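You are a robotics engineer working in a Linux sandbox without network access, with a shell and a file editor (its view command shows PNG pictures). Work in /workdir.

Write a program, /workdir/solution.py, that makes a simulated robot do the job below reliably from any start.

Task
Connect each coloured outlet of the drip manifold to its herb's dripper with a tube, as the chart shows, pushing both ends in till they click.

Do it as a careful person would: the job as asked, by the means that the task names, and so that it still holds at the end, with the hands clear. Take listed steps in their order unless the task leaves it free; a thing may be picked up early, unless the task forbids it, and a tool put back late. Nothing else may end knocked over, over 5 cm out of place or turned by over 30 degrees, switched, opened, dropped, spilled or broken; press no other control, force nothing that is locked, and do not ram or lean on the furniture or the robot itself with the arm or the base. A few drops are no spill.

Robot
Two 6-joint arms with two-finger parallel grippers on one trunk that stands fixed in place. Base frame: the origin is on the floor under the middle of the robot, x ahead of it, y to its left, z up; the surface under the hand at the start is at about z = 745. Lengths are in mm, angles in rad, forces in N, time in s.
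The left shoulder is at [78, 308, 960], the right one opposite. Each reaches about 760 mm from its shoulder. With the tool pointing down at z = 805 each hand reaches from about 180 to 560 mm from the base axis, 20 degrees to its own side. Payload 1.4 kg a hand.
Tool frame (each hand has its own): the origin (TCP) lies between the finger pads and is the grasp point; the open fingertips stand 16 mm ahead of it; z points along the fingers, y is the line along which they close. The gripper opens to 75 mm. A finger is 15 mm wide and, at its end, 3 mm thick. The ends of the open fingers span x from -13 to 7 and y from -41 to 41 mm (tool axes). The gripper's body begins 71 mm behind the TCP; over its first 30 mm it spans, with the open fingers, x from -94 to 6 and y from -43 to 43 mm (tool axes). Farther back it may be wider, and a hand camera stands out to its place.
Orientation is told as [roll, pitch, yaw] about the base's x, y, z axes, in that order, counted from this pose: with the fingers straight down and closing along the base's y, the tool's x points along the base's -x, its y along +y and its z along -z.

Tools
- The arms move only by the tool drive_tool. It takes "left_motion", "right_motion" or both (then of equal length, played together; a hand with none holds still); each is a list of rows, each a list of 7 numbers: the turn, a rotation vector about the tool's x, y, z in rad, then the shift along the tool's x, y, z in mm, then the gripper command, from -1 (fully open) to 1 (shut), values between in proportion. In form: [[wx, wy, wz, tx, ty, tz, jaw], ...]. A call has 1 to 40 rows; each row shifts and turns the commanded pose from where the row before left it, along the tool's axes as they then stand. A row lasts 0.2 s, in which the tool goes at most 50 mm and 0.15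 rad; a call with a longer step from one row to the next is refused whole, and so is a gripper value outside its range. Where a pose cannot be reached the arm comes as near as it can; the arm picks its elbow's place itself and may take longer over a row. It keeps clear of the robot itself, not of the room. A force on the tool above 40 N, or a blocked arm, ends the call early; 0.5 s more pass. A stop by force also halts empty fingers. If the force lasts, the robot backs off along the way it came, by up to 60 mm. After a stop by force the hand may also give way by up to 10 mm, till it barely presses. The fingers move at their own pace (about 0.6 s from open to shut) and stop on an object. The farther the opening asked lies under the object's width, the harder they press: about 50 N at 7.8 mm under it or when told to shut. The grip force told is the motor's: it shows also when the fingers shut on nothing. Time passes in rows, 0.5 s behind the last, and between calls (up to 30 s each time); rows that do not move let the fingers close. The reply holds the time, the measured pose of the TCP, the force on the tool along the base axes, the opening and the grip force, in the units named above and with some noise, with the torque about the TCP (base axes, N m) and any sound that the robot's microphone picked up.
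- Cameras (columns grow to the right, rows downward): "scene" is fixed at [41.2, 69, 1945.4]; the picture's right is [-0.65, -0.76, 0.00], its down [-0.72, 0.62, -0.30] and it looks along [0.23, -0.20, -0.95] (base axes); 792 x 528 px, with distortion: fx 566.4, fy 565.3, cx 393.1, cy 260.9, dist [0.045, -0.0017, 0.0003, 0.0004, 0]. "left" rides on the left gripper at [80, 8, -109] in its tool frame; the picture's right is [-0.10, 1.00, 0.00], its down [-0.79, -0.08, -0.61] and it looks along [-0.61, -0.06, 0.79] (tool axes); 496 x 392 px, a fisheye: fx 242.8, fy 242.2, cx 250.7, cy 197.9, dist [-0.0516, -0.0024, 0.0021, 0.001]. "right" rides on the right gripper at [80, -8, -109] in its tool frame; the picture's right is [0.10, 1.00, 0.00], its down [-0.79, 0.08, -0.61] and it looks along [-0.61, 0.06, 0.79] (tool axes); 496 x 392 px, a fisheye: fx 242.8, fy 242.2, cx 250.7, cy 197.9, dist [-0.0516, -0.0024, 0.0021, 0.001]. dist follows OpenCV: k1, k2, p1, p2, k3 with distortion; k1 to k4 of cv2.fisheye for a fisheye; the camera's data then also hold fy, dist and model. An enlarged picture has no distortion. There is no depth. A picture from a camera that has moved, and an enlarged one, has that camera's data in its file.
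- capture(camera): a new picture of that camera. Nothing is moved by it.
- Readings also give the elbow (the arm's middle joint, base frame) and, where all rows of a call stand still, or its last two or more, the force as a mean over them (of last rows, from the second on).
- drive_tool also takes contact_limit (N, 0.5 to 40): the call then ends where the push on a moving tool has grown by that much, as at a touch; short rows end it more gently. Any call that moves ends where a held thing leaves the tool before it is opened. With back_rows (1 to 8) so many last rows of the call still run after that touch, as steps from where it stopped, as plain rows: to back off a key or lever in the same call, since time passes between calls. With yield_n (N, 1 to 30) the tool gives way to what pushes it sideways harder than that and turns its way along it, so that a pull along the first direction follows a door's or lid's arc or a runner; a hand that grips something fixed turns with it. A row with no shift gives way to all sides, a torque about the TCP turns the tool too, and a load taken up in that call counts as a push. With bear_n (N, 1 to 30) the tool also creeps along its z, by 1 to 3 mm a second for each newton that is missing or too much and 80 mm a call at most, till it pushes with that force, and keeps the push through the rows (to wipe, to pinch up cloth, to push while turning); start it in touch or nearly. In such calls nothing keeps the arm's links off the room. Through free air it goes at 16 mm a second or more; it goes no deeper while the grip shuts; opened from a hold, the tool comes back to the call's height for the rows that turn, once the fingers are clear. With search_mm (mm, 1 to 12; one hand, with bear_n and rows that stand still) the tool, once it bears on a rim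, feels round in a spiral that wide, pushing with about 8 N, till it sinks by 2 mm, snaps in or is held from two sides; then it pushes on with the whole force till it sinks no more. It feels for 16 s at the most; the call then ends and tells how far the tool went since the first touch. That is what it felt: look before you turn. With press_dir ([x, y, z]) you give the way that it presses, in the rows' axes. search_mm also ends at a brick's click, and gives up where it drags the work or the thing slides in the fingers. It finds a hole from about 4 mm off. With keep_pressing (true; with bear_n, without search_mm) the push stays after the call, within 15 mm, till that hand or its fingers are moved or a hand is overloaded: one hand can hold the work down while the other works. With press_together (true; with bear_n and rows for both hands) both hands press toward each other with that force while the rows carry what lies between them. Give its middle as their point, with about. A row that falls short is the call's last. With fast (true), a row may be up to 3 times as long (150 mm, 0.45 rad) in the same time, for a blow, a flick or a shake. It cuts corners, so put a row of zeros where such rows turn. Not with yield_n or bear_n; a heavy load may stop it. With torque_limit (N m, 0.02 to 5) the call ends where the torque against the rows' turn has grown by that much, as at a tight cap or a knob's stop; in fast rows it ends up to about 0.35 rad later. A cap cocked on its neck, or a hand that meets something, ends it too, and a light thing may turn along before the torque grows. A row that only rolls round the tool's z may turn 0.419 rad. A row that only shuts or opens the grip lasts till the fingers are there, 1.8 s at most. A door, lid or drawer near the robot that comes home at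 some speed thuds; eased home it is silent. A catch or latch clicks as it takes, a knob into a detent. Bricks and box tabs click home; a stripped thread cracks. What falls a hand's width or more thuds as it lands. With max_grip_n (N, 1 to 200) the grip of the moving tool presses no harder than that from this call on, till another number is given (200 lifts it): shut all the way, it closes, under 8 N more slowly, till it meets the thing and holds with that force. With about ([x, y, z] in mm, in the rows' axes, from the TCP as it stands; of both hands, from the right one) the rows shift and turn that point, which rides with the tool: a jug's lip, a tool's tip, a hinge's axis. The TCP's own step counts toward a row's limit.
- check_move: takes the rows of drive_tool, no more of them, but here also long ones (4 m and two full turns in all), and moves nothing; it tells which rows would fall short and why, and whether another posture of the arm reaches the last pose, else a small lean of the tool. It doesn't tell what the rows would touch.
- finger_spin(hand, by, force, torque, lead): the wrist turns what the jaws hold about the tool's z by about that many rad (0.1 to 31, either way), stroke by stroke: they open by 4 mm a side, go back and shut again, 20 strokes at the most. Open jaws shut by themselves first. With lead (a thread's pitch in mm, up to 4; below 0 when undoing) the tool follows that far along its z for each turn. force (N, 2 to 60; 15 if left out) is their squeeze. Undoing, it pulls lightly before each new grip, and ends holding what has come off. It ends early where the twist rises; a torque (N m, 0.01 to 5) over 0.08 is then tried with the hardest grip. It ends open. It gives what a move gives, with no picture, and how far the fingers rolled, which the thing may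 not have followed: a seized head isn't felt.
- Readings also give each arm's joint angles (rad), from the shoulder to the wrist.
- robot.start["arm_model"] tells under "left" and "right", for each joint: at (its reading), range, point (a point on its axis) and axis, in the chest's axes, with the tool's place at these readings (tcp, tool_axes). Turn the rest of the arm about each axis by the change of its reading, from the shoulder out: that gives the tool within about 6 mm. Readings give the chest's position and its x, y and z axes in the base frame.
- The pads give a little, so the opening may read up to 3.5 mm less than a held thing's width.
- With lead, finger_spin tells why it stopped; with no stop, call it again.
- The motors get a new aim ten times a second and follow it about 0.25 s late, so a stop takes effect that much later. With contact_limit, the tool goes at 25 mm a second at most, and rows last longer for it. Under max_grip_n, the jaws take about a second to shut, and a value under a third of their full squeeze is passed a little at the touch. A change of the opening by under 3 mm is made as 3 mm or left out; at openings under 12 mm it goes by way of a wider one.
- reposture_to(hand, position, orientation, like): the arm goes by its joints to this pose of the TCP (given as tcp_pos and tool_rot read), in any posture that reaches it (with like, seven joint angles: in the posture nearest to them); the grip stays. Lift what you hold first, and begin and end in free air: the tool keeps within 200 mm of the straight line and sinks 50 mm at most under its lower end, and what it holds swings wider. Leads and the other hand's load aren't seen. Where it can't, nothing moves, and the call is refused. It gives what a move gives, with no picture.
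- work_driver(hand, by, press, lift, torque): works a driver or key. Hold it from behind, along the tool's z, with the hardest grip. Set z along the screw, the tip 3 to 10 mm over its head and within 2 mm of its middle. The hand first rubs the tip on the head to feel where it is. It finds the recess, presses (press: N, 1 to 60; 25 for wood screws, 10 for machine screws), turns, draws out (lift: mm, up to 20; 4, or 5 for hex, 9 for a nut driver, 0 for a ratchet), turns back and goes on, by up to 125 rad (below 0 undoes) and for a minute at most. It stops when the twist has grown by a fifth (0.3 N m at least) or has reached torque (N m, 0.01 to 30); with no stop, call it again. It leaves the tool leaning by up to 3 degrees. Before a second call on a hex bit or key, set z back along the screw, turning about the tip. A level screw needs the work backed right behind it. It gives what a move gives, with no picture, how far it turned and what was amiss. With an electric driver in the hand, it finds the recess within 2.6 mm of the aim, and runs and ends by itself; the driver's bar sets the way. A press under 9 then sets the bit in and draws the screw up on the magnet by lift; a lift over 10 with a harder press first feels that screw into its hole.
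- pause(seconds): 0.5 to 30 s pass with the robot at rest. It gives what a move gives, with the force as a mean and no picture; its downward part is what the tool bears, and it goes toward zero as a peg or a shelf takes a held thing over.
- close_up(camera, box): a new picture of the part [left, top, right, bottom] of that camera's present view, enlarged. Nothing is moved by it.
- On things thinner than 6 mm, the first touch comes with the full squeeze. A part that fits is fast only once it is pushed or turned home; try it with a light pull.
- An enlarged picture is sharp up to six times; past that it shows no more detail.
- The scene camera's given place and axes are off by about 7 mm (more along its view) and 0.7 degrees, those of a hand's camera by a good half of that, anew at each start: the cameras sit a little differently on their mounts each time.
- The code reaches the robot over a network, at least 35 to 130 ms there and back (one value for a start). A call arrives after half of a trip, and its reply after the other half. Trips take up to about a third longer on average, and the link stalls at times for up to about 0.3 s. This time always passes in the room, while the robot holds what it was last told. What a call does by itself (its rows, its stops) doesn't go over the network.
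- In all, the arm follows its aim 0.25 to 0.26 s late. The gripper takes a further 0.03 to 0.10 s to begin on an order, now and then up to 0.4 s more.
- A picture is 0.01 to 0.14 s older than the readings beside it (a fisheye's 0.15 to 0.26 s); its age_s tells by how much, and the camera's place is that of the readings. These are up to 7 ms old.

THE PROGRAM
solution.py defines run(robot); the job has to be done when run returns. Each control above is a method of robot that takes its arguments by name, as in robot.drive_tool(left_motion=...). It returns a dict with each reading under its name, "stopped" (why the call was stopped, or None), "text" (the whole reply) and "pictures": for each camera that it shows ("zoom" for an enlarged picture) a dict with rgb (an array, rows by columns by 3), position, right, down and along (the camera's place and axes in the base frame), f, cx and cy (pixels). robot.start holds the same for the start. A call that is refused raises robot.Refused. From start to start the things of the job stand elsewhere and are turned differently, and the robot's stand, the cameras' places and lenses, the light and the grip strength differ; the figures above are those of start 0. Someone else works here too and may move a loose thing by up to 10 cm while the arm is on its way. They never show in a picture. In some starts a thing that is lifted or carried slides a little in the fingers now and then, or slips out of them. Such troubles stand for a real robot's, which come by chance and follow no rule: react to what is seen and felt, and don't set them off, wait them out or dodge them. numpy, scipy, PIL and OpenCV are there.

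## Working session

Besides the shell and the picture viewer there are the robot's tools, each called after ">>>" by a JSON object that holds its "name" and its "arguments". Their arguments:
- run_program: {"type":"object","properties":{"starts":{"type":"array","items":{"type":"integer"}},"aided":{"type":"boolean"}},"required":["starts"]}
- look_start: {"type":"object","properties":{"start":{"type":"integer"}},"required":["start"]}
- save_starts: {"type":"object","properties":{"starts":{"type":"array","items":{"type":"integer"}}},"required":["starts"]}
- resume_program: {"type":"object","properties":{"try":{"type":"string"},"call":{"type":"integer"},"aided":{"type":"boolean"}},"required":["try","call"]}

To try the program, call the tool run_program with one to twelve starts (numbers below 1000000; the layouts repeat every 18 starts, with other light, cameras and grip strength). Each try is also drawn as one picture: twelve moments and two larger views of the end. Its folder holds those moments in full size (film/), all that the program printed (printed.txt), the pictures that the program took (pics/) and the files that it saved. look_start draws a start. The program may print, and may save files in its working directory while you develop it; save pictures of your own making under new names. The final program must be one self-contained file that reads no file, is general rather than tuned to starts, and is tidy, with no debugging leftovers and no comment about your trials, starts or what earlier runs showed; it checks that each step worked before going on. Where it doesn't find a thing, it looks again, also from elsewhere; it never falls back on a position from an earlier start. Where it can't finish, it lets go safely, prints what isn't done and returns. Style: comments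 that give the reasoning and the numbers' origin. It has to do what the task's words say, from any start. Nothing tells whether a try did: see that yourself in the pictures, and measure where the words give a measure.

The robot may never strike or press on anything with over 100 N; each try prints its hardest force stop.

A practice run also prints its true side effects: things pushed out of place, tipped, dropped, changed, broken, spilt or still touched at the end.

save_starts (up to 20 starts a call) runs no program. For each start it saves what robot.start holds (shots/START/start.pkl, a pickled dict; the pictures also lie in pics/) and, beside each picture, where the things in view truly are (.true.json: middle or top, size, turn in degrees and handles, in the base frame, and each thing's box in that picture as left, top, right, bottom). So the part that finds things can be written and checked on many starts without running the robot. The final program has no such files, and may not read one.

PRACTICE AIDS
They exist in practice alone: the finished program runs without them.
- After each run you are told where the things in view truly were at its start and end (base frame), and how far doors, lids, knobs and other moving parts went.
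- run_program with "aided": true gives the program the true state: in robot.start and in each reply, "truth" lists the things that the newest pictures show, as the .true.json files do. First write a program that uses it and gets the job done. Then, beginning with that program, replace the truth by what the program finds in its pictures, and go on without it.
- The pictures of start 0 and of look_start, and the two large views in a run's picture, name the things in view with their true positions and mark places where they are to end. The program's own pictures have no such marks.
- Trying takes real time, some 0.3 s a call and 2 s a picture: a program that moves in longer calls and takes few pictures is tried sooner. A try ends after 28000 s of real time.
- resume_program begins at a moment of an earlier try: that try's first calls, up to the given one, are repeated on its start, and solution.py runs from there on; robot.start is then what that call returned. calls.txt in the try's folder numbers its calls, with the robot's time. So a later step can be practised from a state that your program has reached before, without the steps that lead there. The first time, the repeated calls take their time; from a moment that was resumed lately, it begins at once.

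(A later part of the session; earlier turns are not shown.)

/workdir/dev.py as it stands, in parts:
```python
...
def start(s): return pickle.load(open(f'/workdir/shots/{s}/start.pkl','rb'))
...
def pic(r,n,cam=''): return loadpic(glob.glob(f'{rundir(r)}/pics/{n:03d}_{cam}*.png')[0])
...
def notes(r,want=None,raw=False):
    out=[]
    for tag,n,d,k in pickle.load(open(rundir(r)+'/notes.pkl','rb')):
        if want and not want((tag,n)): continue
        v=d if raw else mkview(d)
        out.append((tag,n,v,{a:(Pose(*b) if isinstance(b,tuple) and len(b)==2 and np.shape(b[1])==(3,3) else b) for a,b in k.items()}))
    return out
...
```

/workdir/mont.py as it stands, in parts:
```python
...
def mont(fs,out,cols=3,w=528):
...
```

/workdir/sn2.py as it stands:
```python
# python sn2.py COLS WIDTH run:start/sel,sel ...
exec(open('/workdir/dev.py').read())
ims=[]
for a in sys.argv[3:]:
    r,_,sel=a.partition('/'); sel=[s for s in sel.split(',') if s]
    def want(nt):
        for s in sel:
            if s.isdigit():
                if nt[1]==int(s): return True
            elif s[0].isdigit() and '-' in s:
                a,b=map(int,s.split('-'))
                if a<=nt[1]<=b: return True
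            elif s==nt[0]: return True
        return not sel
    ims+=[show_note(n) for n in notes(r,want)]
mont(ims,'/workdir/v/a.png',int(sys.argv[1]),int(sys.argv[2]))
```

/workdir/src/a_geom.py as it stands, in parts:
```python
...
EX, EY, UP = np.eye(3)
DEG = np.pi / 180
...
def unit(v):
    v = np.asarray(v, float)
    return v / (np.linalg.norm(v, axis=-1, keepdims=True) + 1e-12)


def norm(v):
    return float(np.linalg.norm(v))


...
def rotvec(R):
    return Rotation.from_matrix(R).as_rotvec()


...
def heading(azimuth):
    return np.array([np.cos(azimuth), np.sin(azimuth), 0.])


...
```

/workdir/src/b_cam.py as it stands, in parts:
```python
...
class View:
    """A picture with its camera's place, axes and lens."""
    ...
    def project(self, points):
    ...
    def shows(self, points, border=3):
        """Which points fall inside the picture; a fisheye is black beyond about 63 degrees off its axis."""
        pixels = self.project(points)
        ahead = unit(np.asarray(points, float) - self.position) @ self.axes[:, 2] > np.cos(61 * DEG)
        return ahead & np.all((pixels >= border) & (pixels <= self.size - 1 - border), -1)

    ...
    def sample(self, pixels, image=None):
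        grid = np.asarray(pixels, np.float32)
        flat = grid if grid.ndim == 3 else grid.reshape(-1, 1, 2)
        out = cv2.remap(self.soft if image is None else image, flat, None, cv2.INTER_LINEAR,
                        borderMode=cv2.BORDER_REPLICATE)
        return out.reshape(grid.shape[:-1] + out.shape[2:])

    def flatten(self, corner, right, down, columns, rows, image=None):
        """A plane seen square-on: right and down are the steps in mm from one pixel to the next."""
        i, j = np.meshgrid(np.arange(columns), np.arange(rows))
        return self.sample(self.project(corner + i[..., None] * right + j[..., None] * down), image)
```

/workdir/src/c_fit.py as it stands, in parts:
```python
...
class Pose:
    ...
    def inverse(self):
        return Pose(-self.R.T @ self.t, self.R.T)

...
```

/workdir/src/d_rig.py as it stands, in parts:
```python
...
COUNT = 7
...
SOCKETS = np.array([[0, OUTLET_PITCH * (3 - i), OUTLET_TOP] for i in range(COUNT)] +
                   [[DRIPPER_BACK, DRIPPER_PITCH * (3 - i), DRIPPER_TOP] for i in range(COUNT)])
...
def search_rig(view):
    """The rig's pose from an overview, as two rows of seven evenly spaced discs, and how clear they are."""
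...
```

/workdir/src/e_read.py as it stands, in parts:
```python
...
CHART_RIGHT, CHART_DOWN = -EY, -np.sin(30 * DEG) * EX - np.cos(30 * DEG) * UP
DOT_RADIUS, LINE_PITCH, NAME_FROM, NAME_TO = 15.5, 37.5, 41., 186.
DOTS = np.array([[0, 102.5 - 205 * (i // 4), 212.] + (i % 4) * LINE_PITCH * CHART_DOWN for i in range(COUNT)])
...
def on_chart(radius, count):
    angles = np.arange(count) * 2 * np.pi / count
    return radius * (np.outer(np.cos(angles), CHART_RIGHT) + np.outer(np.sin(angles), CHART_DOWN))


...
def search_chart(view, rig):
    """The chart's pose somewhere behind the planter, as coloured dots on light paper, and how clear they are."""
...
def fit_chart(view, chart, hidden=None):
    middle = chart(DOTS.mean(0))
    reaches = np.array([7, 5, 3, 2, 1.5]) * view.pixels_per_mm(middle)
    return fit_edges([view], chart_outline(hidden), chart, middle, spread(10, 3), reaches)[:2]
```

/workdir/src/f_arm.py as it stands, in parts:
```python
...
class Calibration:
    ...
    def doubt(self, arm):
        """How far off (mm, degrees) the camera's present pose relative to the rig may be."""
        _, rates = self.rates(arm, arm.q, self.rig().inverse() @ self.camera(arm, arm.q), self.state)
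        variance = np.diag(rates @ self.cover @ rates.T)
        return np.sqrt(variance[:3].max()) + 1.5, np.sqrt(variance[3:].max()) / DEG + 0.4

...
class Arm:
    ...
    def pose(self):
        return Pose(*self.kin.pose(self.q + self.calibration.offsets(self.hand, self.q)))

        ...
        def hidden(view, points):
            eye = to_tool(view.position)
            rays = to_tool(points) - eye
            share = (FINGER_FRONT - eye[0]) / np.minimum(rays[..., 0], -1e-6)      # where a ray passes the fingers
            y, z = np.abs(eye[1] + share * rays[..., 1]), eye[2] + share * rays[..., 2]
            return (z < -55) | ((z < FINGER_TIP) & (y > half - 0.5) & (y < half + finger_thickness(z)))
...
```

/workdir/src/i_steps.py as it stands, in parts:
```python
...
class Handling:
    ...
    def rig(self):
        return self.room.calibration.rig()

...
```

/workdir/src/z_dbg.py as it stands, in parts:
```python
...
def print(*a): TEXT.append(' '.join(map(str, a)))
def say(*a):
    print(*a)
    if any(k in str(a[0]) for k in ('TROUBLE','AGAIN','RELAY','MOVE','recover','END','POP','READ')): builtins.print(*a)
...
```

View /workdir/v/a.png

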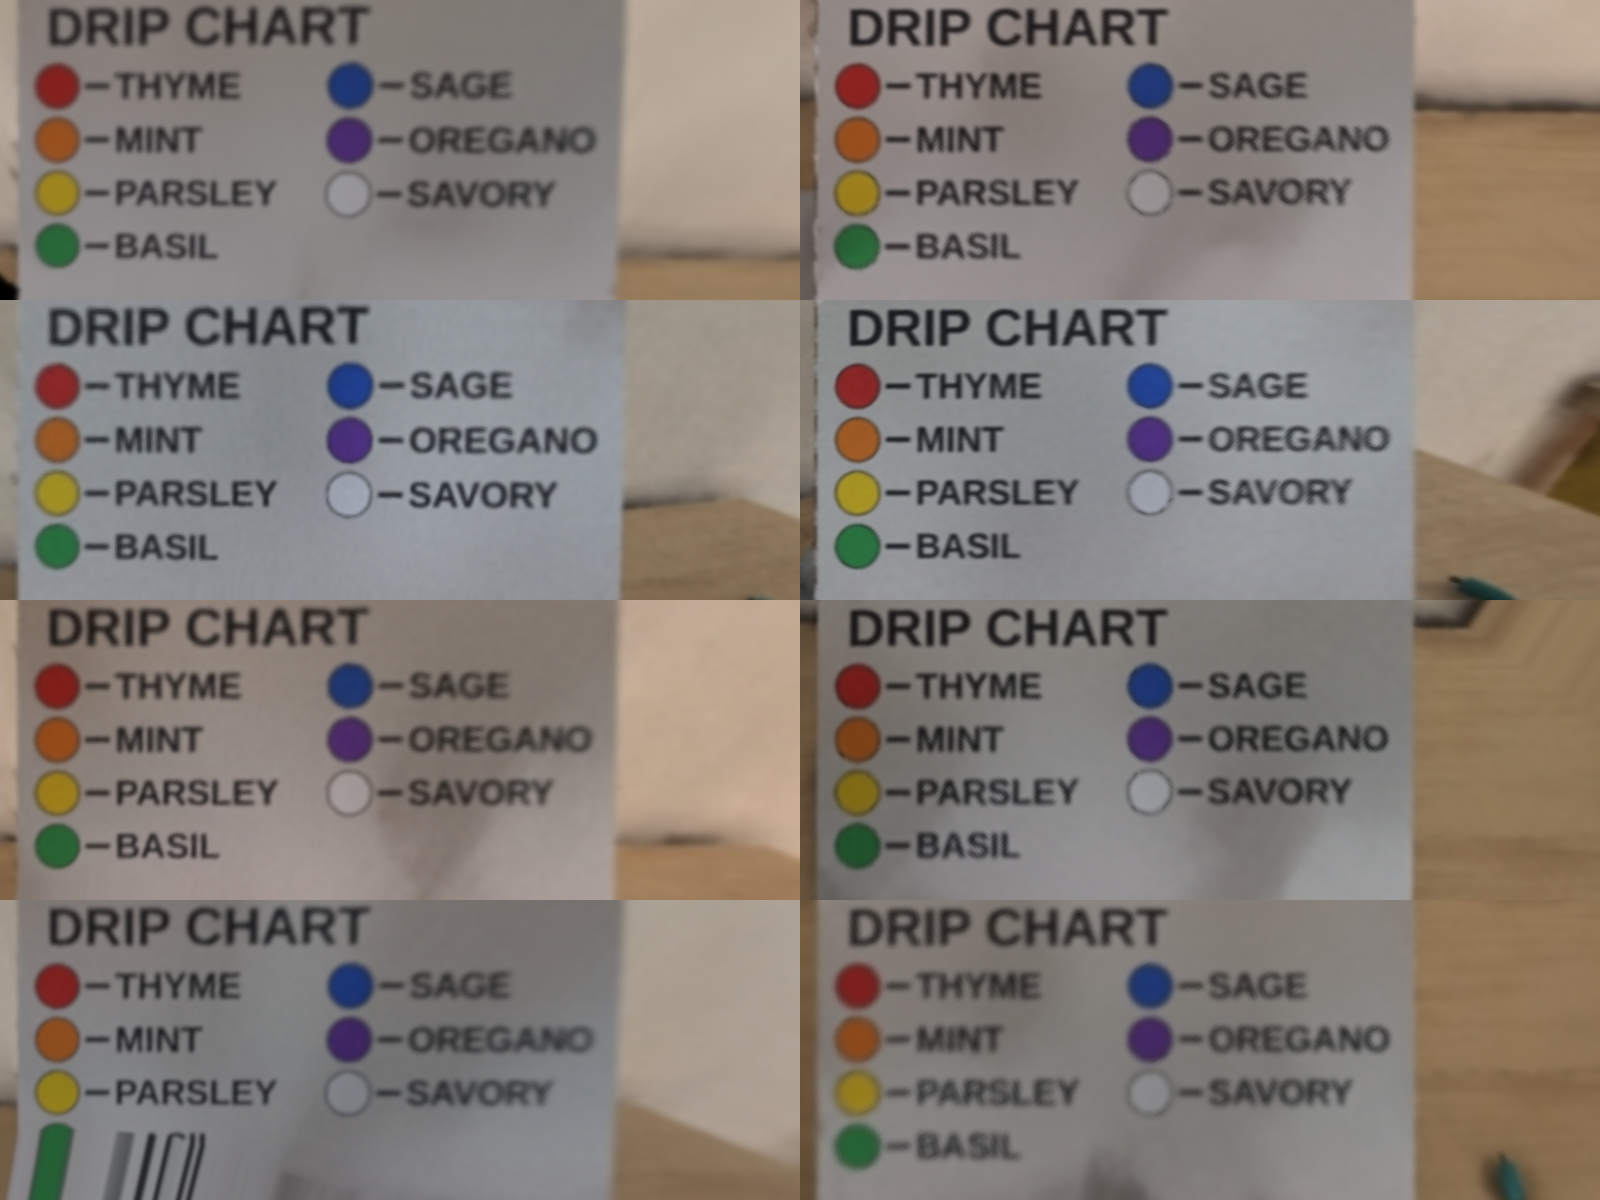

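View /workdir/v/b.png

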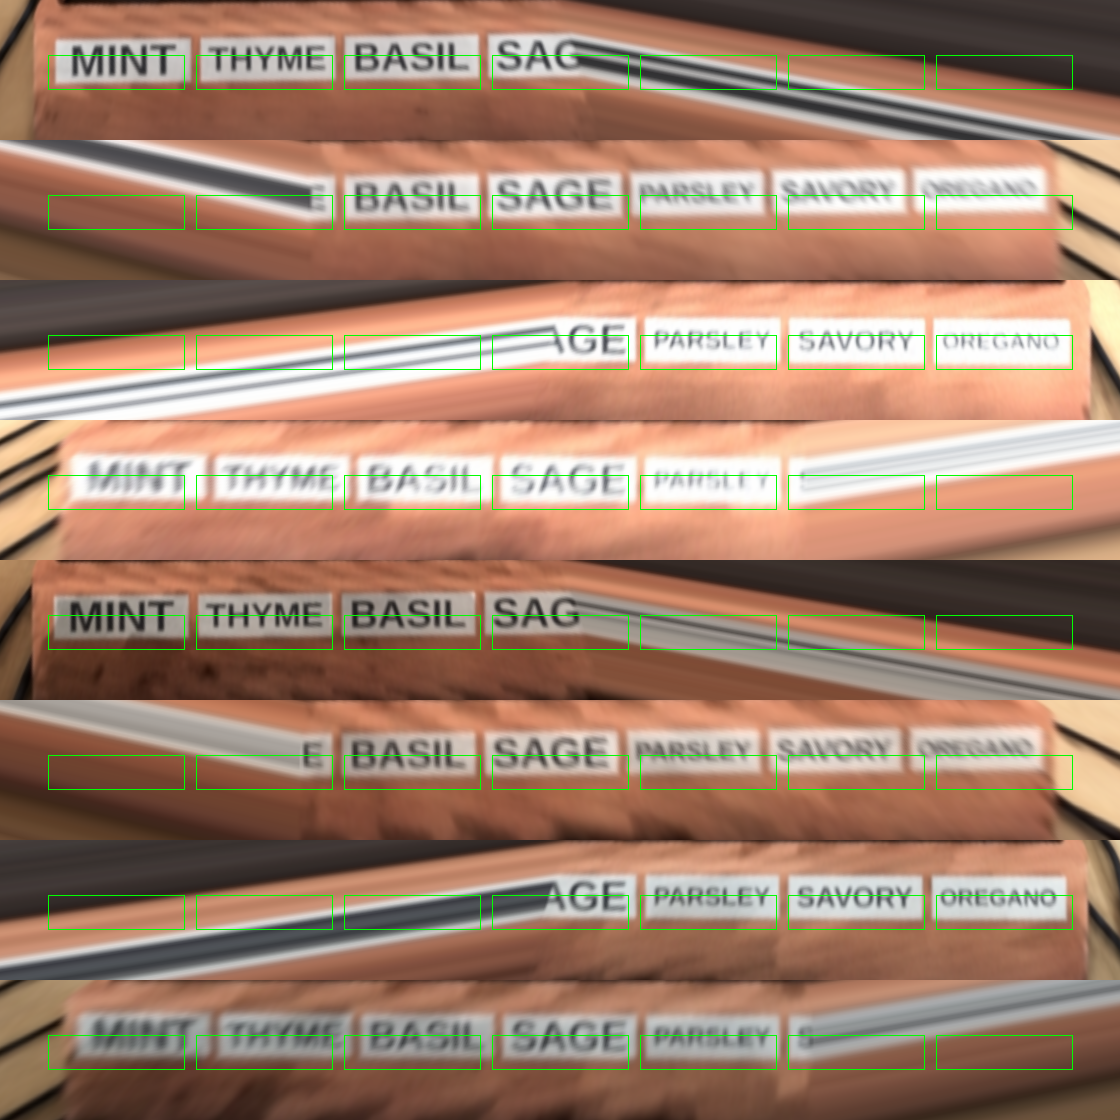

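```bash
cd /workdir && sed -i 's/^LABEL_FRONT, LABEL_HEIGHT.*/LABELS = SOCKETS[COUNT:] * [0, 1, 0] + [75, 0, 61]      # on the planter before each dripper, 68 by 24 mm/' src/e_read.py && cat >> src/e_read.py <<'E'


def patch(view, pose, middle, down, width, height, hidden):
    """How light a rectangle of this pose is, seen square-on at two pixels a mm; None unless all of it shows."""
    right, down, middle = pose.R @ -EY, pose.R @ down, pose(middle)
    corner = middle - width / 2 * right - height / 2 * down
    points = np.array([corner + a * right + b * down for a in np.linspace(2, width - 2, 12) for b in (3, height - 3)])
    if not view.shows(points, 0).all() or (hidden and hidden(view, points).any()):
        return None
    return view.flatten(corner, right / 2, down / 2, int(2 * width), int(2 * height)).mean(2)


def cut_out(name):
    """The word in a line of the chart, with a narrow border and with the shadows taken off the paper."""
    paper = cv2.GaussianBlur(cv2.dilate(name, np.ones((15, 15))), (0, 0), 5)
    ink = 1 - name / paper
    rows, columns = (np.flatnonzero((ink > 0.55 * ink.max()).any(axis)) for axis in (1, 0))
    return (1 - ink)[max(rows[0] - 4, 0):rows[-1] + 5, max(columns[0] - 3, 0):columns[-1] + 4]


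def word_match(word, label):
    """At best 1. The labels have the chart's type, scaled till the word is 52 to 61 mm wide."""
    sizes = [(width, round(width * word.shape[0] / word.shape[1])) for width in range(104, 129, 2)]
    scaled = [cv2.GaussianBlur(cv2.resize(word, size, interpolation=cv2.INTER_AREA), (0, 0), 1) for size in sizes]
    return max((cv2.matchTemplate(label, s, cv2.TM_CCOEFF_NORMED).max() for s in scaled if len(s) <= len(label)), default=0)


def tint(view, points):
    colour = np.median(view.sample(view.project(points)), 0)
    return colour / (colour.max() + 1e-6)


def assignment(merits):
    """The best one-to-one choice of a column for each row, its least merit, and by how much it beats any other."""
    rows, columns = linear_sum_assignment(-merits)
    others = [merits - 10 * np.outer(rows == i, rows == columns[i]) for i in rows]
    lead = merits[rows, columns].sum() - max(other[linear_sum_assignment(-other)].sum() for other in others)
    return columns, merits[rows, columns].min(), lead


class Reading:
    """Gathers what pictures show of chart, outlets and labels, till that tells which outlet feeds which dripper."""

    def __init__(self):
        self.dots, self.names, self.outlets, self.labels = ([[] for _ in range(COUNT)] for _ in range(4))

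    def see_chart(self, view, chart, hidden=None):
        for i, dot in enumerate(DOTS):
            name = patch(view, chart, dot + (NAME_FROM + NAME_TO) / 2 * CHART_RIGHT, CHART_DOWN, NAME_TO - NAME_FROM, 30, hidden)
            if name is not None and patch(view, chart, dot, CHART_DOWN, 20, 20, hidden) is not None:
                self.names[i].append(cut_out(name))
                self.dots[i].append(tint(view, chart(dot + on_chart(7, 8))))

    def see_outlets(self, view, rig, hidden):
        for i, top in enumerate(SOCKETS[:COUNT]):
            ring = rig(top + 7.5 * np.array([heading(a) for a in np.arange(0, 360, 45) * DEG]))
            if view.shows(ring).all() and not hidden(view, ring).any() and unit(view.position - ring[0])[2] > 0.5:
                self.outlets[i].append(tint(view, ring))

    def see_labels(self, view, rig, hidden):
        for i, middle in enumerate(LABELS):
            label = patch(view, rig, middle, -UP, 76, 30, hidden)
            if label is not None:
                self.labels[i].append(label)

    def pairs(self):
        """Each outlet with its dripper, or None while there is any doubt."""
        if not all(self.dots + self.outlets + self.labels):
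            return None
        dots, outlets = (np.array([np.median(tints, 0) for tints in things]) for things in (self.dots, self.outlets))
        lines, colour_match, colour_lead = assignment(-np.linalg.norm(outlets[:, None] - dots, axis=2))
        drippers, match, lead = assignment(np.array([[max(word_match(*both) for both in itertools.product(names, labels))
                                                      for labels in self.labels] for names in self.names]))
        say('READ', lines, drippers, np.round([colour_match, colour_lead, match, lead], 2).tolist())  #dbg
        if colour_match < -0.5 or colour_lead < 0.15 or match < 0.6 or lead < 0.25:
            return None
        return [(outlet, COUNT + int(drippers[line])) for outlet, line in enumerate(lines)]
E
cat > t62.py <<'E'
exec(open('/workdir/dev.py').read()); say=print
no=lambda v,p: np.zeros(len(p),bool)
for r in ['38:7','38:6','38:11','38:21']+[f'32:{s}' for s in (6,7,11,13,14,18)]:
    N=notes(r,lambda x:x[0] in('read','scene','labels','survey')); R=Reading(); t=time.time()
    for tag,n,v,k in N:
        if tag=='labels': R.see_labels(v,k['rig'],no)
        if tag=='survey' and k['rig'] is not None: R.see_outlets(v,k['rig'],no)
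    if r[1]=='8': v,k=[(v,k) for tag,n,v,k in N if tag=='scene'][0]; rig=k['rig']
    else: v=View(pic(r,3,'scene')); rig=search_rig(v)[0]
    c,q=search_chart(v,rig); c,q2=fit_chart(v,c); R.see_chart(v,c)
    print(r,round(q,2),round(q2,2),[len(x) for x in R.labels],[len(x) for x in R.outlets],R.pairs(),round(time.time()-t,1))
for s in range(18):
    v=View(start(s)['pictures']['scene']); rig=search_rig(v)[0]; c,q=search_chart(v,rig); c,q2=fit_chart(v,c); r=rig.inverse()@c
    print(s,round(q,2),round(q2,2),r.t,round(rotvec(r.R)[2]/DEG),v.shows(c(DOTS)).all())
E
python t62.py
```

```text
READ [0 1 2 3 4 5 6] [1 0 4 2 3 6 5] [-0.13, 0.46, 0.32, 0.18]
38:7 0.78 0.94 [2, 2, 3, 2, 3, 2, 2] [5, 5, 6, 6, 6, 5, 3] None 0.9
READ [0 1 2 3 4 5 6] [1 0 4 2 3 6 5] [-0.1, 0.52, 0.87, 0.58]
38:6 0.79 0.93 [2, 2, 3, 2, 3, 2, 2] [6, 6, 7, 7, 5, 7, 6] [(0, 8), (1, 7), (2, 11), (3, 9), (4, 10), (5, 13), (6, 12)] 0.9
READ [0 1 2 3 4 5 6] [1 0 4 2 3 6 5] [-0.2, 0.36, 0.91, 0.56]
38:11 0.76 0.97 [2, 2, 3, 2, 3, 2, 2] [6, 6, 6, 7, 7, 7, 6] [(0, 8), (1, 7), (2, 11), (3, 9), (4, 10), (5, 13), (6, 12)] 0.9
READ [0 1 2 3 4 5 6] [1 0 4 2 3 6 5] [-0.1, 0.47, 0.88, 0.53]
38:21 0.74 0.89 [2, 2, 3, 2, 3, 2, 2] [6, 5, 6, 7, 7, 6, 5] [(0, 8), (1, 7), (2, 11), (3, 9), (4, 10), (5, 13), (6, 12)] 0.9Traceback (most recent call last):
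  File "/workdir/t62.py", line 9, in <module>
    else: v=View(pic(r,3,'scene')); rig=search_rig(v)[0]
                 ~~~^^^^^^^^^^^^^
  File "<string>", line 14, in pic
IndexError: list index out of range
```

```bash
cd /workdir && ls runs/032_start6/pics | head -8; cat > t63.py <<'E'
exec(open('/workdir/dev.py').read()); say=print
no=lambda v,p: np.zeros(len(p),bool)
N=notes('38:7',lambda x:x[0] in('read','scene','labels','survey')); R=Reading()
for tag,n,v,k in N:
    if tag=='labels': R.see_labels(v,k['rig'],no)
v,k=[(v,k) for tag,n,v,k in N if tag=='scene'][0]; rig=k['rig']
c,q=search_chart(v,rig); c,q2=fit_chart(v,c); R.see_chart(v,c)
print(np.array([[max(word_match(*both) for both in itertools.product(names, labels)) for labels in R.labels] for names in R.names]))
g=lambda a: cv2.cvtColor(np.clip(a,0,255).astype(np.uint8),cv2.COLOR_GRAY2RGB)
mont([g(n[0]*250) for n in R.names]+[g(l[0]) for l in R.labels]+[g(l[-1]) for l in R.labels],'v/a.png',7,220)
E
python t63.py
```

```text
000_left.json
000_left.png
000_right.json
000_right.png
000_scene.json
000_scene.png
004_scene.json
004_scene.png
[[0.41 0.93 0.51 0.46 0.41 0.44 0.42]
 [0.92 0.46 0.42 0.39 0.49 0.46 0.34]
 [0.37 0.29 0.33 0.32 0.9  0.36 0.38]
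 [0.37 0.51 0.94 0.64 0.46 0.46 0.42]
 [0.46 0.26 0.44 0.32 0.53 0.42 0.47]
 [0.27 0.32 0.35 0.3  0.36 0.29 0.81]
 [0.36 0.39 0.4  0.46 0.47 0.88 0.45]]
```

View /workdir/v/a.png

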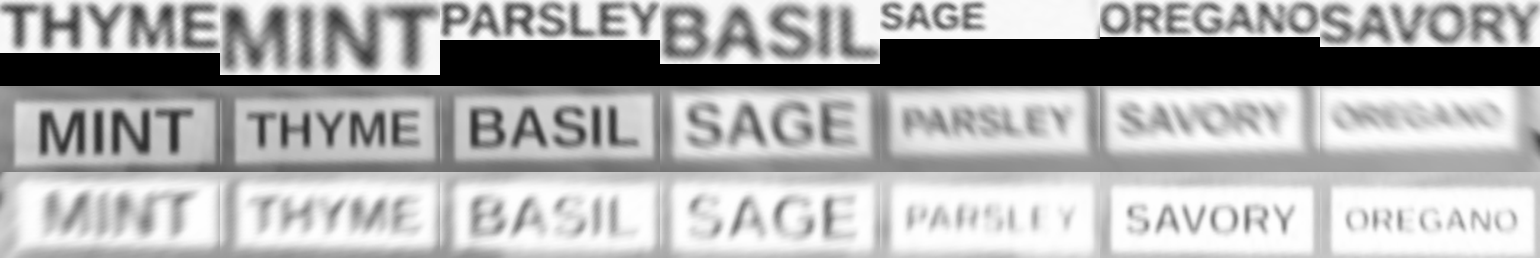

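```bash
cd /workdir && python - <<'E'
import re
p='/workdir/src/e_read.py'; s=open(p).read()
s=s.replace("15.5, 37.5, 41., 186.","15.5, 37.5, 39., 180.")
s=s.replace("""    rows, columns = (np.flatnonzero((ink > 0.55 * ink.max()).any(axis)) for axis in (1, 0))
""","""    inked = ink > 0.55 * ink[:, :100].max()
    columns = np.flatnonzero(inked.any(0))
    columns = columns[:np.argmax(np.r_[np.diff(columns), 99] > 16) + 1]      # a wider gap ends the word
    rows = np.flatnonzero(inked[:, columns].any(1))
""")
s=s.replace("ink > 0.55 * ink[:, :100].max()","ink >= 0.55 * ink[:, :100].max()")
open(p,'w').write(s)
E
sed -i "s/pic(r,3,'scene')/pic(r,4,'scene')/" t62.py; python t62.py
```

```text
READ [0 1 2 3 4 5 6] [1 0 4 2 3 6 5] [-0.13, 0.46, 0.83, 0.66]
38:7 0.78 0.94 [2, 2, 3, 2, 3, 2, 2] [5, 5, 6, 6, 6, 5, 3] [(0, 8), (1, 7), (2, 11), (3, 9), (4, 10), (5, 13), (6, 12)] 0.9
READ [0 1 2 3 4 5 6] [1 0 4 2 3 6 5] [-0.1, 0.52, 0.88, 0.59]
38:6 0.79 0.93 [2, 2, 3, 2, 3, 2, 2] [6, 6, 7, 7, 5, 7, 6] [(0, 8), (1, 7), (2, 11), (3, 9), (4, 10), (5, 13), (6, 12)] 0.9
READ [0 1 2 3 4 5 6] [1 0 4 2 3 6 5] [-0.2, 0.36, 0.91, 0.59]
38:11 0.76 0.97 [2, 2, 3, 2, 3, 2, 2] [6, 6, 6, 7, 7, 7, 6] [(0, 8), (1, 7), (2, 11), (3, 9), (4, 10), (5, 13), (6, 12)] 0.9
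READ [0 1 2 3 4 5 6] [1 0 4 2 3 6 5] [-0.1, 0.47, 0.88, 0.53]
38:21 0.74 0.89 [2, 2, 3, 2, 3, 2, 2] [6, 5, 6, 7, 7, 6, 5] [(0, 8), (1, 7), (2, 11), (3, 9), (4, 10), (5, 13), (6, 12)] 0.9
READ [0 1 2 3 4 5 6] [1 0 4 2 3 6 5] [-0.13, 0.54, 0.88, 0.64]
32:6 0.79 0.93 [3, 3, 4, 4, 4, 3, 3] [6, 6, 7, 7, 5, 7, 6] [(0, 8), (1, 7), (2, 11), (3, 9), (4, 10), (5, 13), (6, 12)] 2.3
READ [0 1 2 3 4 5 6] [1 0 4 2 3 6 5] [-0.13, 0.45, 0.86, 0.65]
32:7 0.78 0.95 [3, 3, 4, 4, 4, 3, 3] [5, 5, 6, 6, 6, 5, 3] [(0, 8), (1, 7), (2, 11), (3, 9), (4, 10), (5, 13), (6, 12)] 2.2
READ [0 1 2 3 4 5 6] [1 0 4 2 3 6 5] [-0.21, 0.35, 0.92, 0.6]
32:11 0.75 0.97 [3, 3, 4, 4, 4, 3, 3] [6, 6, 6, 7, 7, 7, 6] [(0, 8), (1, 7), (2, 11), (3, 9), (4, 10), (5, 13), (6, 12)] 2.3
READ [0 1 2 3 4 5 6] [1 0 4 2 3 6 5] [-0.07, 0.49, 0.88, 0.54]
32:13 0.74 0.96 [3, 3, 4, 4, 4, 3, 3] [5, 7, 7, 7, 6, 6, 6] [(0, 8), (1, 7), (2, 11), (3, 9), (4, 10), (5, 13), (6, 12)] 2.3
READ [0 1 2 3 4 5 6] [1 0 4 2 3 6 5] [-0.22, 0.38, 0.88, 0.58]
32:14 0.74 0.87 [3, 3, 4, 4, 4, 3, 3] [6, 5, 6, 7, 7, 7, 6] [(0, 8), (1, 7), (2, 11), (3, 9), (4, 10), (5, 13), (6, 12)] 2.3
READ [0 1 2 3 4 5 6] [1 0 4 2 3 6 5] [-0.09, 0.44, 0.93, 0.58]
32:18 0.73 0.94 [3, 3, 4, 4, 4, 3, 3] [5, 5, 6, 7, 7, 7, 4] [(0, 8), (1, 7), (2, 11), (3, 9), (4, 10), (5, 13), (6, 12)] 2.2
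0 0.7 0.87 [395.91  37.58   4.57] -5 True
1 0.73 0.94 [423.5   19.15  13.01] 0 True
2 0.71 0.97 [405.03  57.76  -2.17] 20 True
3 0.71 0.86 [361.92  55.85  -4.1 ] 0 True
4 0.76 0.86 [407.96  96.22   0.65] 10 True
5 0.76 0.89 [383.32 118.82   5.34] 15 True
6 0.8 0.93 [421.77 124.13   1.71] -13 True
7 0.78 0.97 [435.38 132.25   5.14] 1 True
8 0.77 0.87 [459.52 126.8   -0.43] -11 True
9 0.74 0.95 [395.46 155.5    0.49] 5 True
10 0.67 0.92 [444.87 -10.42  -1.46] -6 True
11 0.65 0.96 [411.06  76.71  -4.47] 0 True
12 0.75 0.9 [434.72  38.04  -1.7 ] -12 True
13 0.73 0.97 [400.55  21.04   0.65] 9 True
14 0.73 0.88 [438.84  84.04  11.22] -7 True
15 0.73 0.86 [353.97 123.68   6.02] 3 True
16 0.74 0.95 [468.99  51.23  -4.29] -15 True
17 0.57 0.96 [402.32 102.36  -0.22] 15 True
```

```bash
cd /workdir && for s in 0 7 13; do echo == $s; grep -n "TUBE\|E2\|plugged\|AGAIN\|TROUBLE\|MOVE\|RELAY\|lower out\|REGRASP\|put down\|recover" runs/034_start$s/dbg.txt | cut -c1-150 | sed 's/np.float64//g; s/  */ /g'; done; cat t50.py
```

```text
== 0
4:TUBE (3, 9) left [6.5 6.8] [-30.6 432.2 6.4] 35 70.2
17: lower out 300 height 340 far [-10.8 -15.3 269.5] launch 0.66 -110
37: lower out 120 height 303 far [ 66.6 -131.4 232.1] launch 0.47 -152
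53: plugged 3 n=108 t=180.6
59:RELAY right 7.73687334529574 125
64: lower out 300 height 300 far [ 55.8 267. 229.6] launch 0.75 118
80: plugged 9 n=159 t=266.9
82: E2 right 169 landed 244 err -7 tilt 48 askew -2 cost 1.3
98: AGAIN stopped in row 3 (right hand): the held thing left the tool; the commanded pose is now the measured one 193
99:TROUBLE stopped in row 3 (right hand): the held thing left the tool; the commanded pose is now the measured one 194
101: E2 right 204 landed 234 err 7 tilt 11 askew -90 cost 4.4
137: plugged 3 n=256 t=396.5
138:TUBE (4, 10) right [9.3 5.1] [ -2.6 -421.1 6.6] 258 399.6
147: lower out 300 height 340 far [ -99.7 -233.7 269.7] launch 0.82 -70
173: plugged 4 n=303 t=454.5
175: E2 right 312 landed 233 err -2 tilt 45 askew -19 cost 1.6
210: plugged 10 n=362 t=528.4
211:TUBE (2, 11) right [10.5 3.3] [ 18.9 296.5 6.7] 364 531.4
214:TROUBLE the connector is not where it was seen 366
216:TUBE (2, 11) right [10.5 3.3] [-78.6 329. 6.7] 381 564.6
225: lower out 300 height 340 far [ 46.6 338.4 269.9] launch 0.69 84
237: AGAIN stopped in row 3 (right hand): the held thing left the tool; the commanded pose is now the measured one 410
238:TROUBLE stopped in row 3 (right hand): the held thing left the tool; the commanded pose is now the measured one 411
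241:TUBE (2, 11) right [10.7 3.3] [-19.9 192.1 41.8] 462 700.0
252: lower out 300 height 480 far [ 67.3 -400.3 269.7] launch 0.82 -100
274: lower out 300 height 300 far [ -30.4 -223.4 229.7] launch 0.82 -100
294: plugged 11 n=538 t=807.0
296: E2 right 547 landed 231 err -2 tilt 54 askew -18 cost 1.6
317: AGAIN stopped in row 3 (right hand): the held thing left the tool; the commanded pose is now the measured one 580
318:TROUBLE stopped in row 3 (right hand): the held thing left the tool; the commanded pose is now the measured one 581
320: E2 left 590 landed 177 err -34 tilt 44 askew -28 cost inf
321:MOVE right 590
326:TROUBLE stopped in row 3 (right hand): the force on the tool passed its limit at 40 N (the readings are from after the stop); the commanded pose i
328:RELAY right 8.535337725457179 602
333: lower out 300 height 440 far [ 8.7 -246.1 229.7] launch 0.82 -110
353: plugged 11 n=639 t=949.5
355: E2 right 646 landed 219 err 1 tilt 60 askew 0 cost 3.5
372: AGAIN stopped in row 3 (right hand): the held thing left the tool; the commanded pose is now the measured one 670
373:TROUBLE stopped in row 3 (right hand): the held thing left the tool; the commanded pose is now the measured one 671
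375: E2 left 680 landed 174 err -42 tilt 53 askew -20 cost inf
376:RELAY right 10.102724562075512 680
381: lower out 300 height 440 far [ -31.5 -228.6 229.8] launch 0.82 -100
397: plugged 11 n=711 t=1053.1
399: E2 left 718 landed 212 err -2 tilt 61 askew -1 cost inf
400:MOVE right 718
409: put down at [ 2.9 -277.9 8.1] 65 731
411: E2 right 739 landed 210 err 1 tilt 51 askew 0 cost 3.4
430: AGAIN the connector does not turn in the fingers 768
432:TROUBLE the connector has slid in the fingers 772
433: put down at [ 2.9 -277.9 8.1] 65 775
435:RELAY right 10.084072549635955 784
440: lower out 300 height 440 far [ 78.5 236.5 229.8] launch 0.69 73
455: AGAIN the connector does not click 817
458: lower out 300 height 440 far [ -10.2 -241.6 229.8] launch 0.82 -100
474: plugged 11 n=842 t=1250.0
476: E2 right 849 landed 215 err -3 tilt 50 askew 12 cost 3.4
496: AGAIN the connector does not turn in the fingers 878
498:TROUBLE the connector has slid in the fingers 882
499: put down at [ -60.7 -230.6 8.1] 45 885
501: E2 right 896 landed 203 err 5 tilt 37 askew 11 cost 4.3
538: plugged 2 n=951 t=1395.3
539:TUBE (0, 8) left [1.6 0.6] [108.6 500. 6.6] 953 1398.4
542:TROUBLE the connector is not where it was seen 956
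== 7
4:TUBE (3, 9) right [9.7 7.2] [ 8.3 385.8 6.5] 33 61.1
13: lower out 300 height 340 far [ 34.5 338.8 269.7] launch 0.82 80
26: lower out 300 height 308 far [199.1 -87.5 237.6] launch 0.78 -64
30: AGAIN the connector has moved in the fingers 71
32:TROUBLE the connector has slid in the fingers 75
33: put down at [ 0. -370. 6.5] 0 78
34: lower out 300 height 308 far [ 226.1 -426.6 237.3] launch 0.60 31
37:TUBE (3, 9) right [10.4 7.2] [-72.6 369.8 6.5] 99 167.5
48: lower out 280 height 335 far [ 5.4 206.1 265. ] launch 0.82 120
79: plugged 9 n=155 t=239.1
81: E2 left 160 landed 217 err -9 tilt 35 askew 0 cost 9.7
125: AGAIN the connector does not turn in the fingers 229
147: AGAIN the connector does not turn in the fingers 272
164: AGAIN a pose is out of reach 308
183: AGAIN a pose is out of reach 339
190: AGAIN a pose is out of reach 349
191:TROUBLE a pose is out of reach 350
192: put down at [-66.8 223.8 8.3] -40 353
200: E2 left 382 landed 155 err 24 tilt 30 askew -32 cost inf
201:MOVE left 382
206:TROUBLE the connector is not where it was seen 387
214: E2 left 420 landed 130 err 1 tilt 44 askew -166 cost inf
215:MOVE left 420
222: put down at [ 12.8 282.5 7.6] -65 431
230:RELAY right 7.569625453824113 459
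235: lower out 300 height 302 far [-27.7 192.1 231. ] launch 0.82 100
251: plugged 3 n=491 t=717.9
259: E2 left 514 landed 100 err 9 tilt 65 askew -98 cost inf
260:MOVE right 514
266:TROUBLE the connector is not where it was seen 523
268: recover: stopped in row 1 (right hand): the force on the tool passed its limit at 40 N (the readings are from after the stop); the commanded pos
275: E2 left 549 landed 86 err 25 tilt 98 askew -169 cost inf
276:RELAY right 9.845358189088422 549
281: lower out 300 height 300 far [ 27.8 -191.3 229. ] launch 0.82 -80
305: plugged 3 n=588 t=866.4
313: E2 left 613 landed 92 err 8 tilt 56 askew -64 cost inf
314:RELAY right 9.37366183625713 613
319: lower out 300 height 300 far [205.1 -95. 228.8] launch 0.78 -64
335: plugged 9 n=645 t=954.4
343:RELAY right 9.9105951791918 669
348: lower out 300 height 300 far [ -56.2 -190. 228.6] launch 0.82 -90
372: plugged 3 n=707 t=1050.2
376:RELAY right 10.28930438531741 719
381: lower out 300 height 301 far [200.5 250.1 229.1] launch 0.59 85
397: plugged 9 n=755 t=1121.7
400: E2 left 765 landed 208 err 13 tilt 2 askew 108 cost inf
401:RELAY right 10.606367499146913 765
406: lower out 300 height 300 far [ 143.9 -140.5 228.5] launch 0.82 -20
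460: plugged 3 n=844 t=1243.2
464: E2 left 859 landed 194 err -5 tilt 8 askew -146 cost inf
465:RELAY right 11.135508149705954 859
470: lower out 200 height 300 far [ 8. 113.6 228.4] launch 0.82 131
490: plugged 9 n=897 t=1319.1
498: E2 left 922 landed 130 err 21 tilt 73 askew 124 cost inf
499:RELAY right 13.217425449154986 922
504: lower out 300 height 300 far [155.7 119.7 228.2] launch 0.76 41
528: plugged 3 n=962 t=1413.9
530: E2 left 968 landed 280 err 1 tilt 32 askew -31 cost inf
531:RELAY right 11.865298751332071 968
536: lower out 260 height 300 far [ -5.9 176.6 228.3] launch 0.82 130
538: AGAIN stopped in row 20 (right hand): the held thing left the tool; the commanded pose is now the measured one 980
539:TROUBLE stopped in row 20 (right hand): the held thing left the tool; the commanded pose is now the measured one 981
540:TUBE (4, 10) right [inf 2.9] [ -11.2 -437.2 5.1] 985 1450.2
551:TROUBLE the hand does not get down to the connector 1004
553:TUBE (4, 10) right [inf 2.9] [ -11.1 -438.8 5.1] 1021 1497.5
565: REGRASP 13.0 1042
573:TROUBLE the hand does not get down to the connector 1059
576:TUBE (4, 10) right [inf 2.9] [ 14.4 -386.9 5.1] 1106 1620.0
589: lower out 300 height 340 far [ 35.5 341. 268.2] launch 0.82 80
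600: AGAIN the connector does not turn in the fingers 1150
602:TROUBLE the connector has slid in the fingers 1154
603: put down at [ 0. 370. 5.1] 0 1157
604: lower out 240 height 313 far [160.3 425.9 241.1] launch 0.68 -34
607:TUBE (4, 10) right [inf 2.9] [ -11.4 -439.8 5.1] 1177 1721.2
619: REGRASP 12.8 1198
629: lower out 300 height 340 far [ 35.2 284.5 268.2] launch 0.82 80
655: AGAIN the connector does not turn in the fingers 1273
658: lower out 300 height 340 far [ 36.3 232.1 268.2] launch 0.89 80
670: AGAIN stopped in row 4 (right hand): the held thing left the tool; the commanded pose is now the measured one 1298
671:TROUBLE stopped in row 4 (right hand): the held thing left the tool; the commanded pose is now the measured one 1299
== 13
4:TUBE (3, 9) right [2.9 2.2] [ -49.7 -443.6 6.2] 34 67.9
13: lower out 180 height 340 far [ 40.4 81.6 269.3] launch 0.70 129
41: plugged 3 n=86 t=137.1
46: E2 left 106 landed 215 err -30 tilt 27 askew -21 cost inf
47:MOVE left 106
53:TROUBLE stopped in row 2 (left hand): the force on the tool passed its limit at 40 N (the readings are from after the stop); the commanded pose is 
57: E2 left 128 landed 217 err 0 tilt 34 askew -43 cost inf
58:MOVE left 128
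63:TROUBLE the connector is not where it was seen 132
67: E2 left 149 landed 216 err 0 tilt 32 askew -44 cost inf
68:MOVE left 149
74:TROUBLE the connector is not where it was seen 156
78: E2 left 174 landed 215 err 0 tilt 34 askew -44 cost inf
79:MOVE left 174
84:TROUBLE the connector is not where it was seen 178
88:RELAY left 3.1786778383694845 196
93: lower out 200 height 300 far [ -6. 50.5 229.3] launch 0.82 -120
109: plugged 9 n=229 t=342.3
111: E2 right 235 landed 219 err -17 tilt 76 askew -27 cost 1.9
147: plugged 3 n=283 t=419.7
148:TUBE (4, 10) left [4.7 6.4] [ 41.3 410.6 6. ] 285 422.9
157: lower out 300 height 340 far [136. 280.9 269.2] launch 0.82 40
170: lower out 240 height 440 far [ 14.8 -102.8 229.2] launch 0.82 -140
190: plugged 10 n=341 t=509.7
192: E2 right 349 landed 236 err 3 tilt 54 askew 4 cost 0.7
230: plugged 4 n=402 t=587.5
231:TUBE (2, 11) left [3.9 6.1] [-68.6 265.2 6. ] 404 590.3
242: lower out 300 height 340 far [139. 283.2 269.1] launch 0.82 40
256: lower out 280 height 440 far [ 58.1 -254.2 229.1] launch 0.66 -135
272: plugged 11 n=462 t=675.3
274: E2 left 469 landed 240 err 9 tilt 60 askew 0 cost 4.4
282: REGRASP 12.6 480
290:TROUBLE the hand does not get down to the connector 496
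292: E2 right 509 landed 239 err 7 tilt 60 askew 9 cost 5.8
333: plugged 2 n=563 t=820.3
334:TUBE (0, 8) left [0.7 inf] [-39.8 470.7 5.7] 565 823.1
343: lower out 300 height 340 far [135. 280.3 268.8] launch 0.82 40
357: lower out 300 height 300 far [ 21.2 324.7 228.8] launch 0.82 100
373: plugged 8 n=619 t=898.2
375: E2 left 626 landed 212 err 1 tilt 32 askew 3 cost 0.3
415: plugged 0 n=680 t=973.5
416:TUBE (6, 12) right [0.6 0.9] [ -16.8 -369.3 5.7] 682 976.4
425: lower out 300 height 340 far [ 135.4 -283.9 268.8] launch 0.82 -40
438: lower out 300 height 440 far [ 17.4 -370.9 228.8] launch 0.82 -70
458: plugged 6 n=738 t=1055.5
460: E2 right 744 landed 267 err -4 tilt 71 askew -2 cost 0.6
494: plugged 12 n=791 t=1114.0
495:TUBE (1, 7) left [ 2.6 18.1] [-24.7 373.9 5.6] 793 1116.9
508: lower out 300 height 340 far [ 49.2 392.8 268.7] launch 0.82 100
538: plugged 7 n=851 t=1188.8
540: E2 left 856 landed 214 err -4 tilt 38 askew 4 cost 2.1
578: plugged 1 n=908 t=1257.8
579:TUBE (5, 13) right [14.4 5.6] [ 5.8 -322.6 5.5] 910 1260.6
588: lower out 300 height 340 far [ 110.1 -494.9 268.7] launch 0.82 0
612: lower out 300 height 440 far [ 76.6 -417.3 228.7] launch 0.82 -90
628: plugged 13 n=982 t=1355.8
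630: E2 right 987 landed 244 err -5 tilt 65 askew 3 cost 2.1
666: plugged 5 n=1034 t=1418.5
exec(open('/workdir/dev.py').read())
L=log(sys.argv[1])
for n in range(int(sys.argv[2]),int(sys.argv[3])+1):
    name,k,r=L[n]
    h='left' if 'left_motion' in k or k.get('camera')=='left' else 'right'
    if len(sys.argv)>4: h=sys.argv[4]
    rows=k.get(h+'_motion')
    print(n,name,len(rows) if rows else '',{a:b for a,b in k.items() if 'motion' not in a},r.get('time'),r.get(h+'_tcp_pos'),r.get(h+'_gripper_width'),r.get(h+'_gripper_force'),r.get(h+'_wrist_force'),r.get('heard',''),(r.get('stopped') or '')[:60])
```

```bash
cd /workdir && python sn2.py 3 560 34:7/350,388,475,524,566,630,685,737,783
```

```text
(no output)
```

View /workdir/v/a.png

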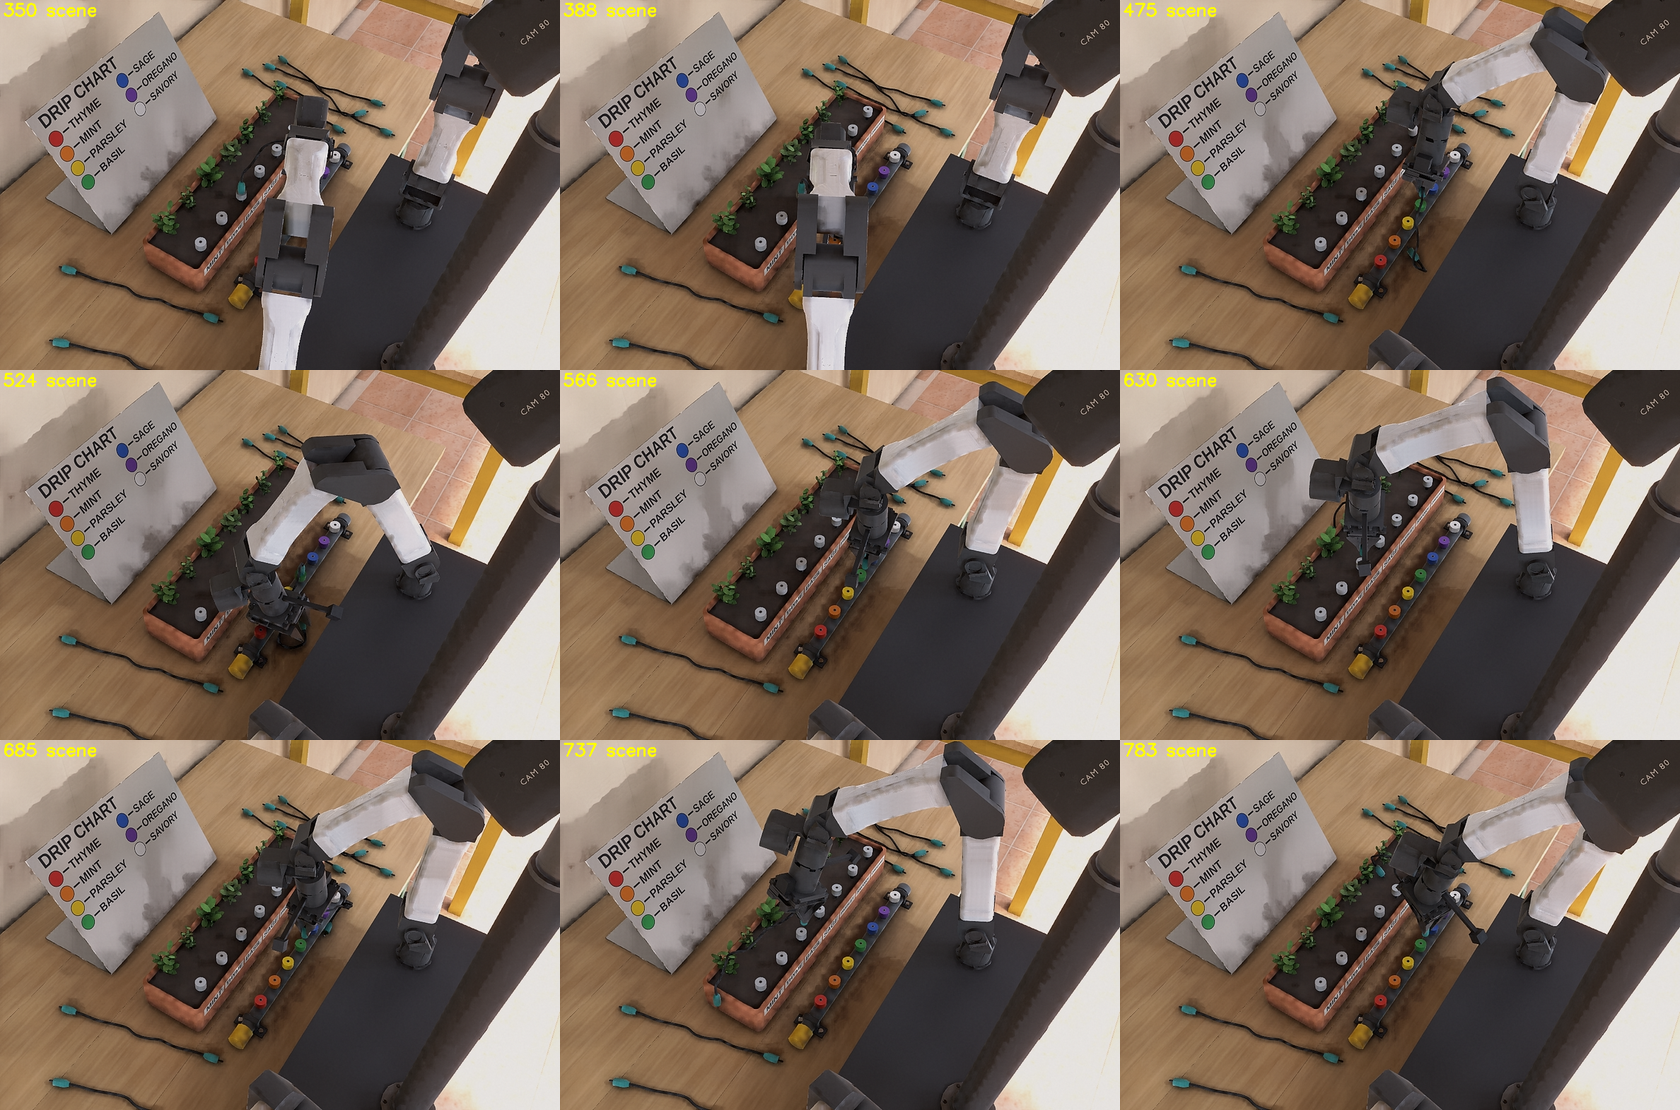

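```bash
cd /workdir && python sn2.py 3 560 34:7/360,495,499,592,649,711,759,848,901
```

```text
(no output)
```

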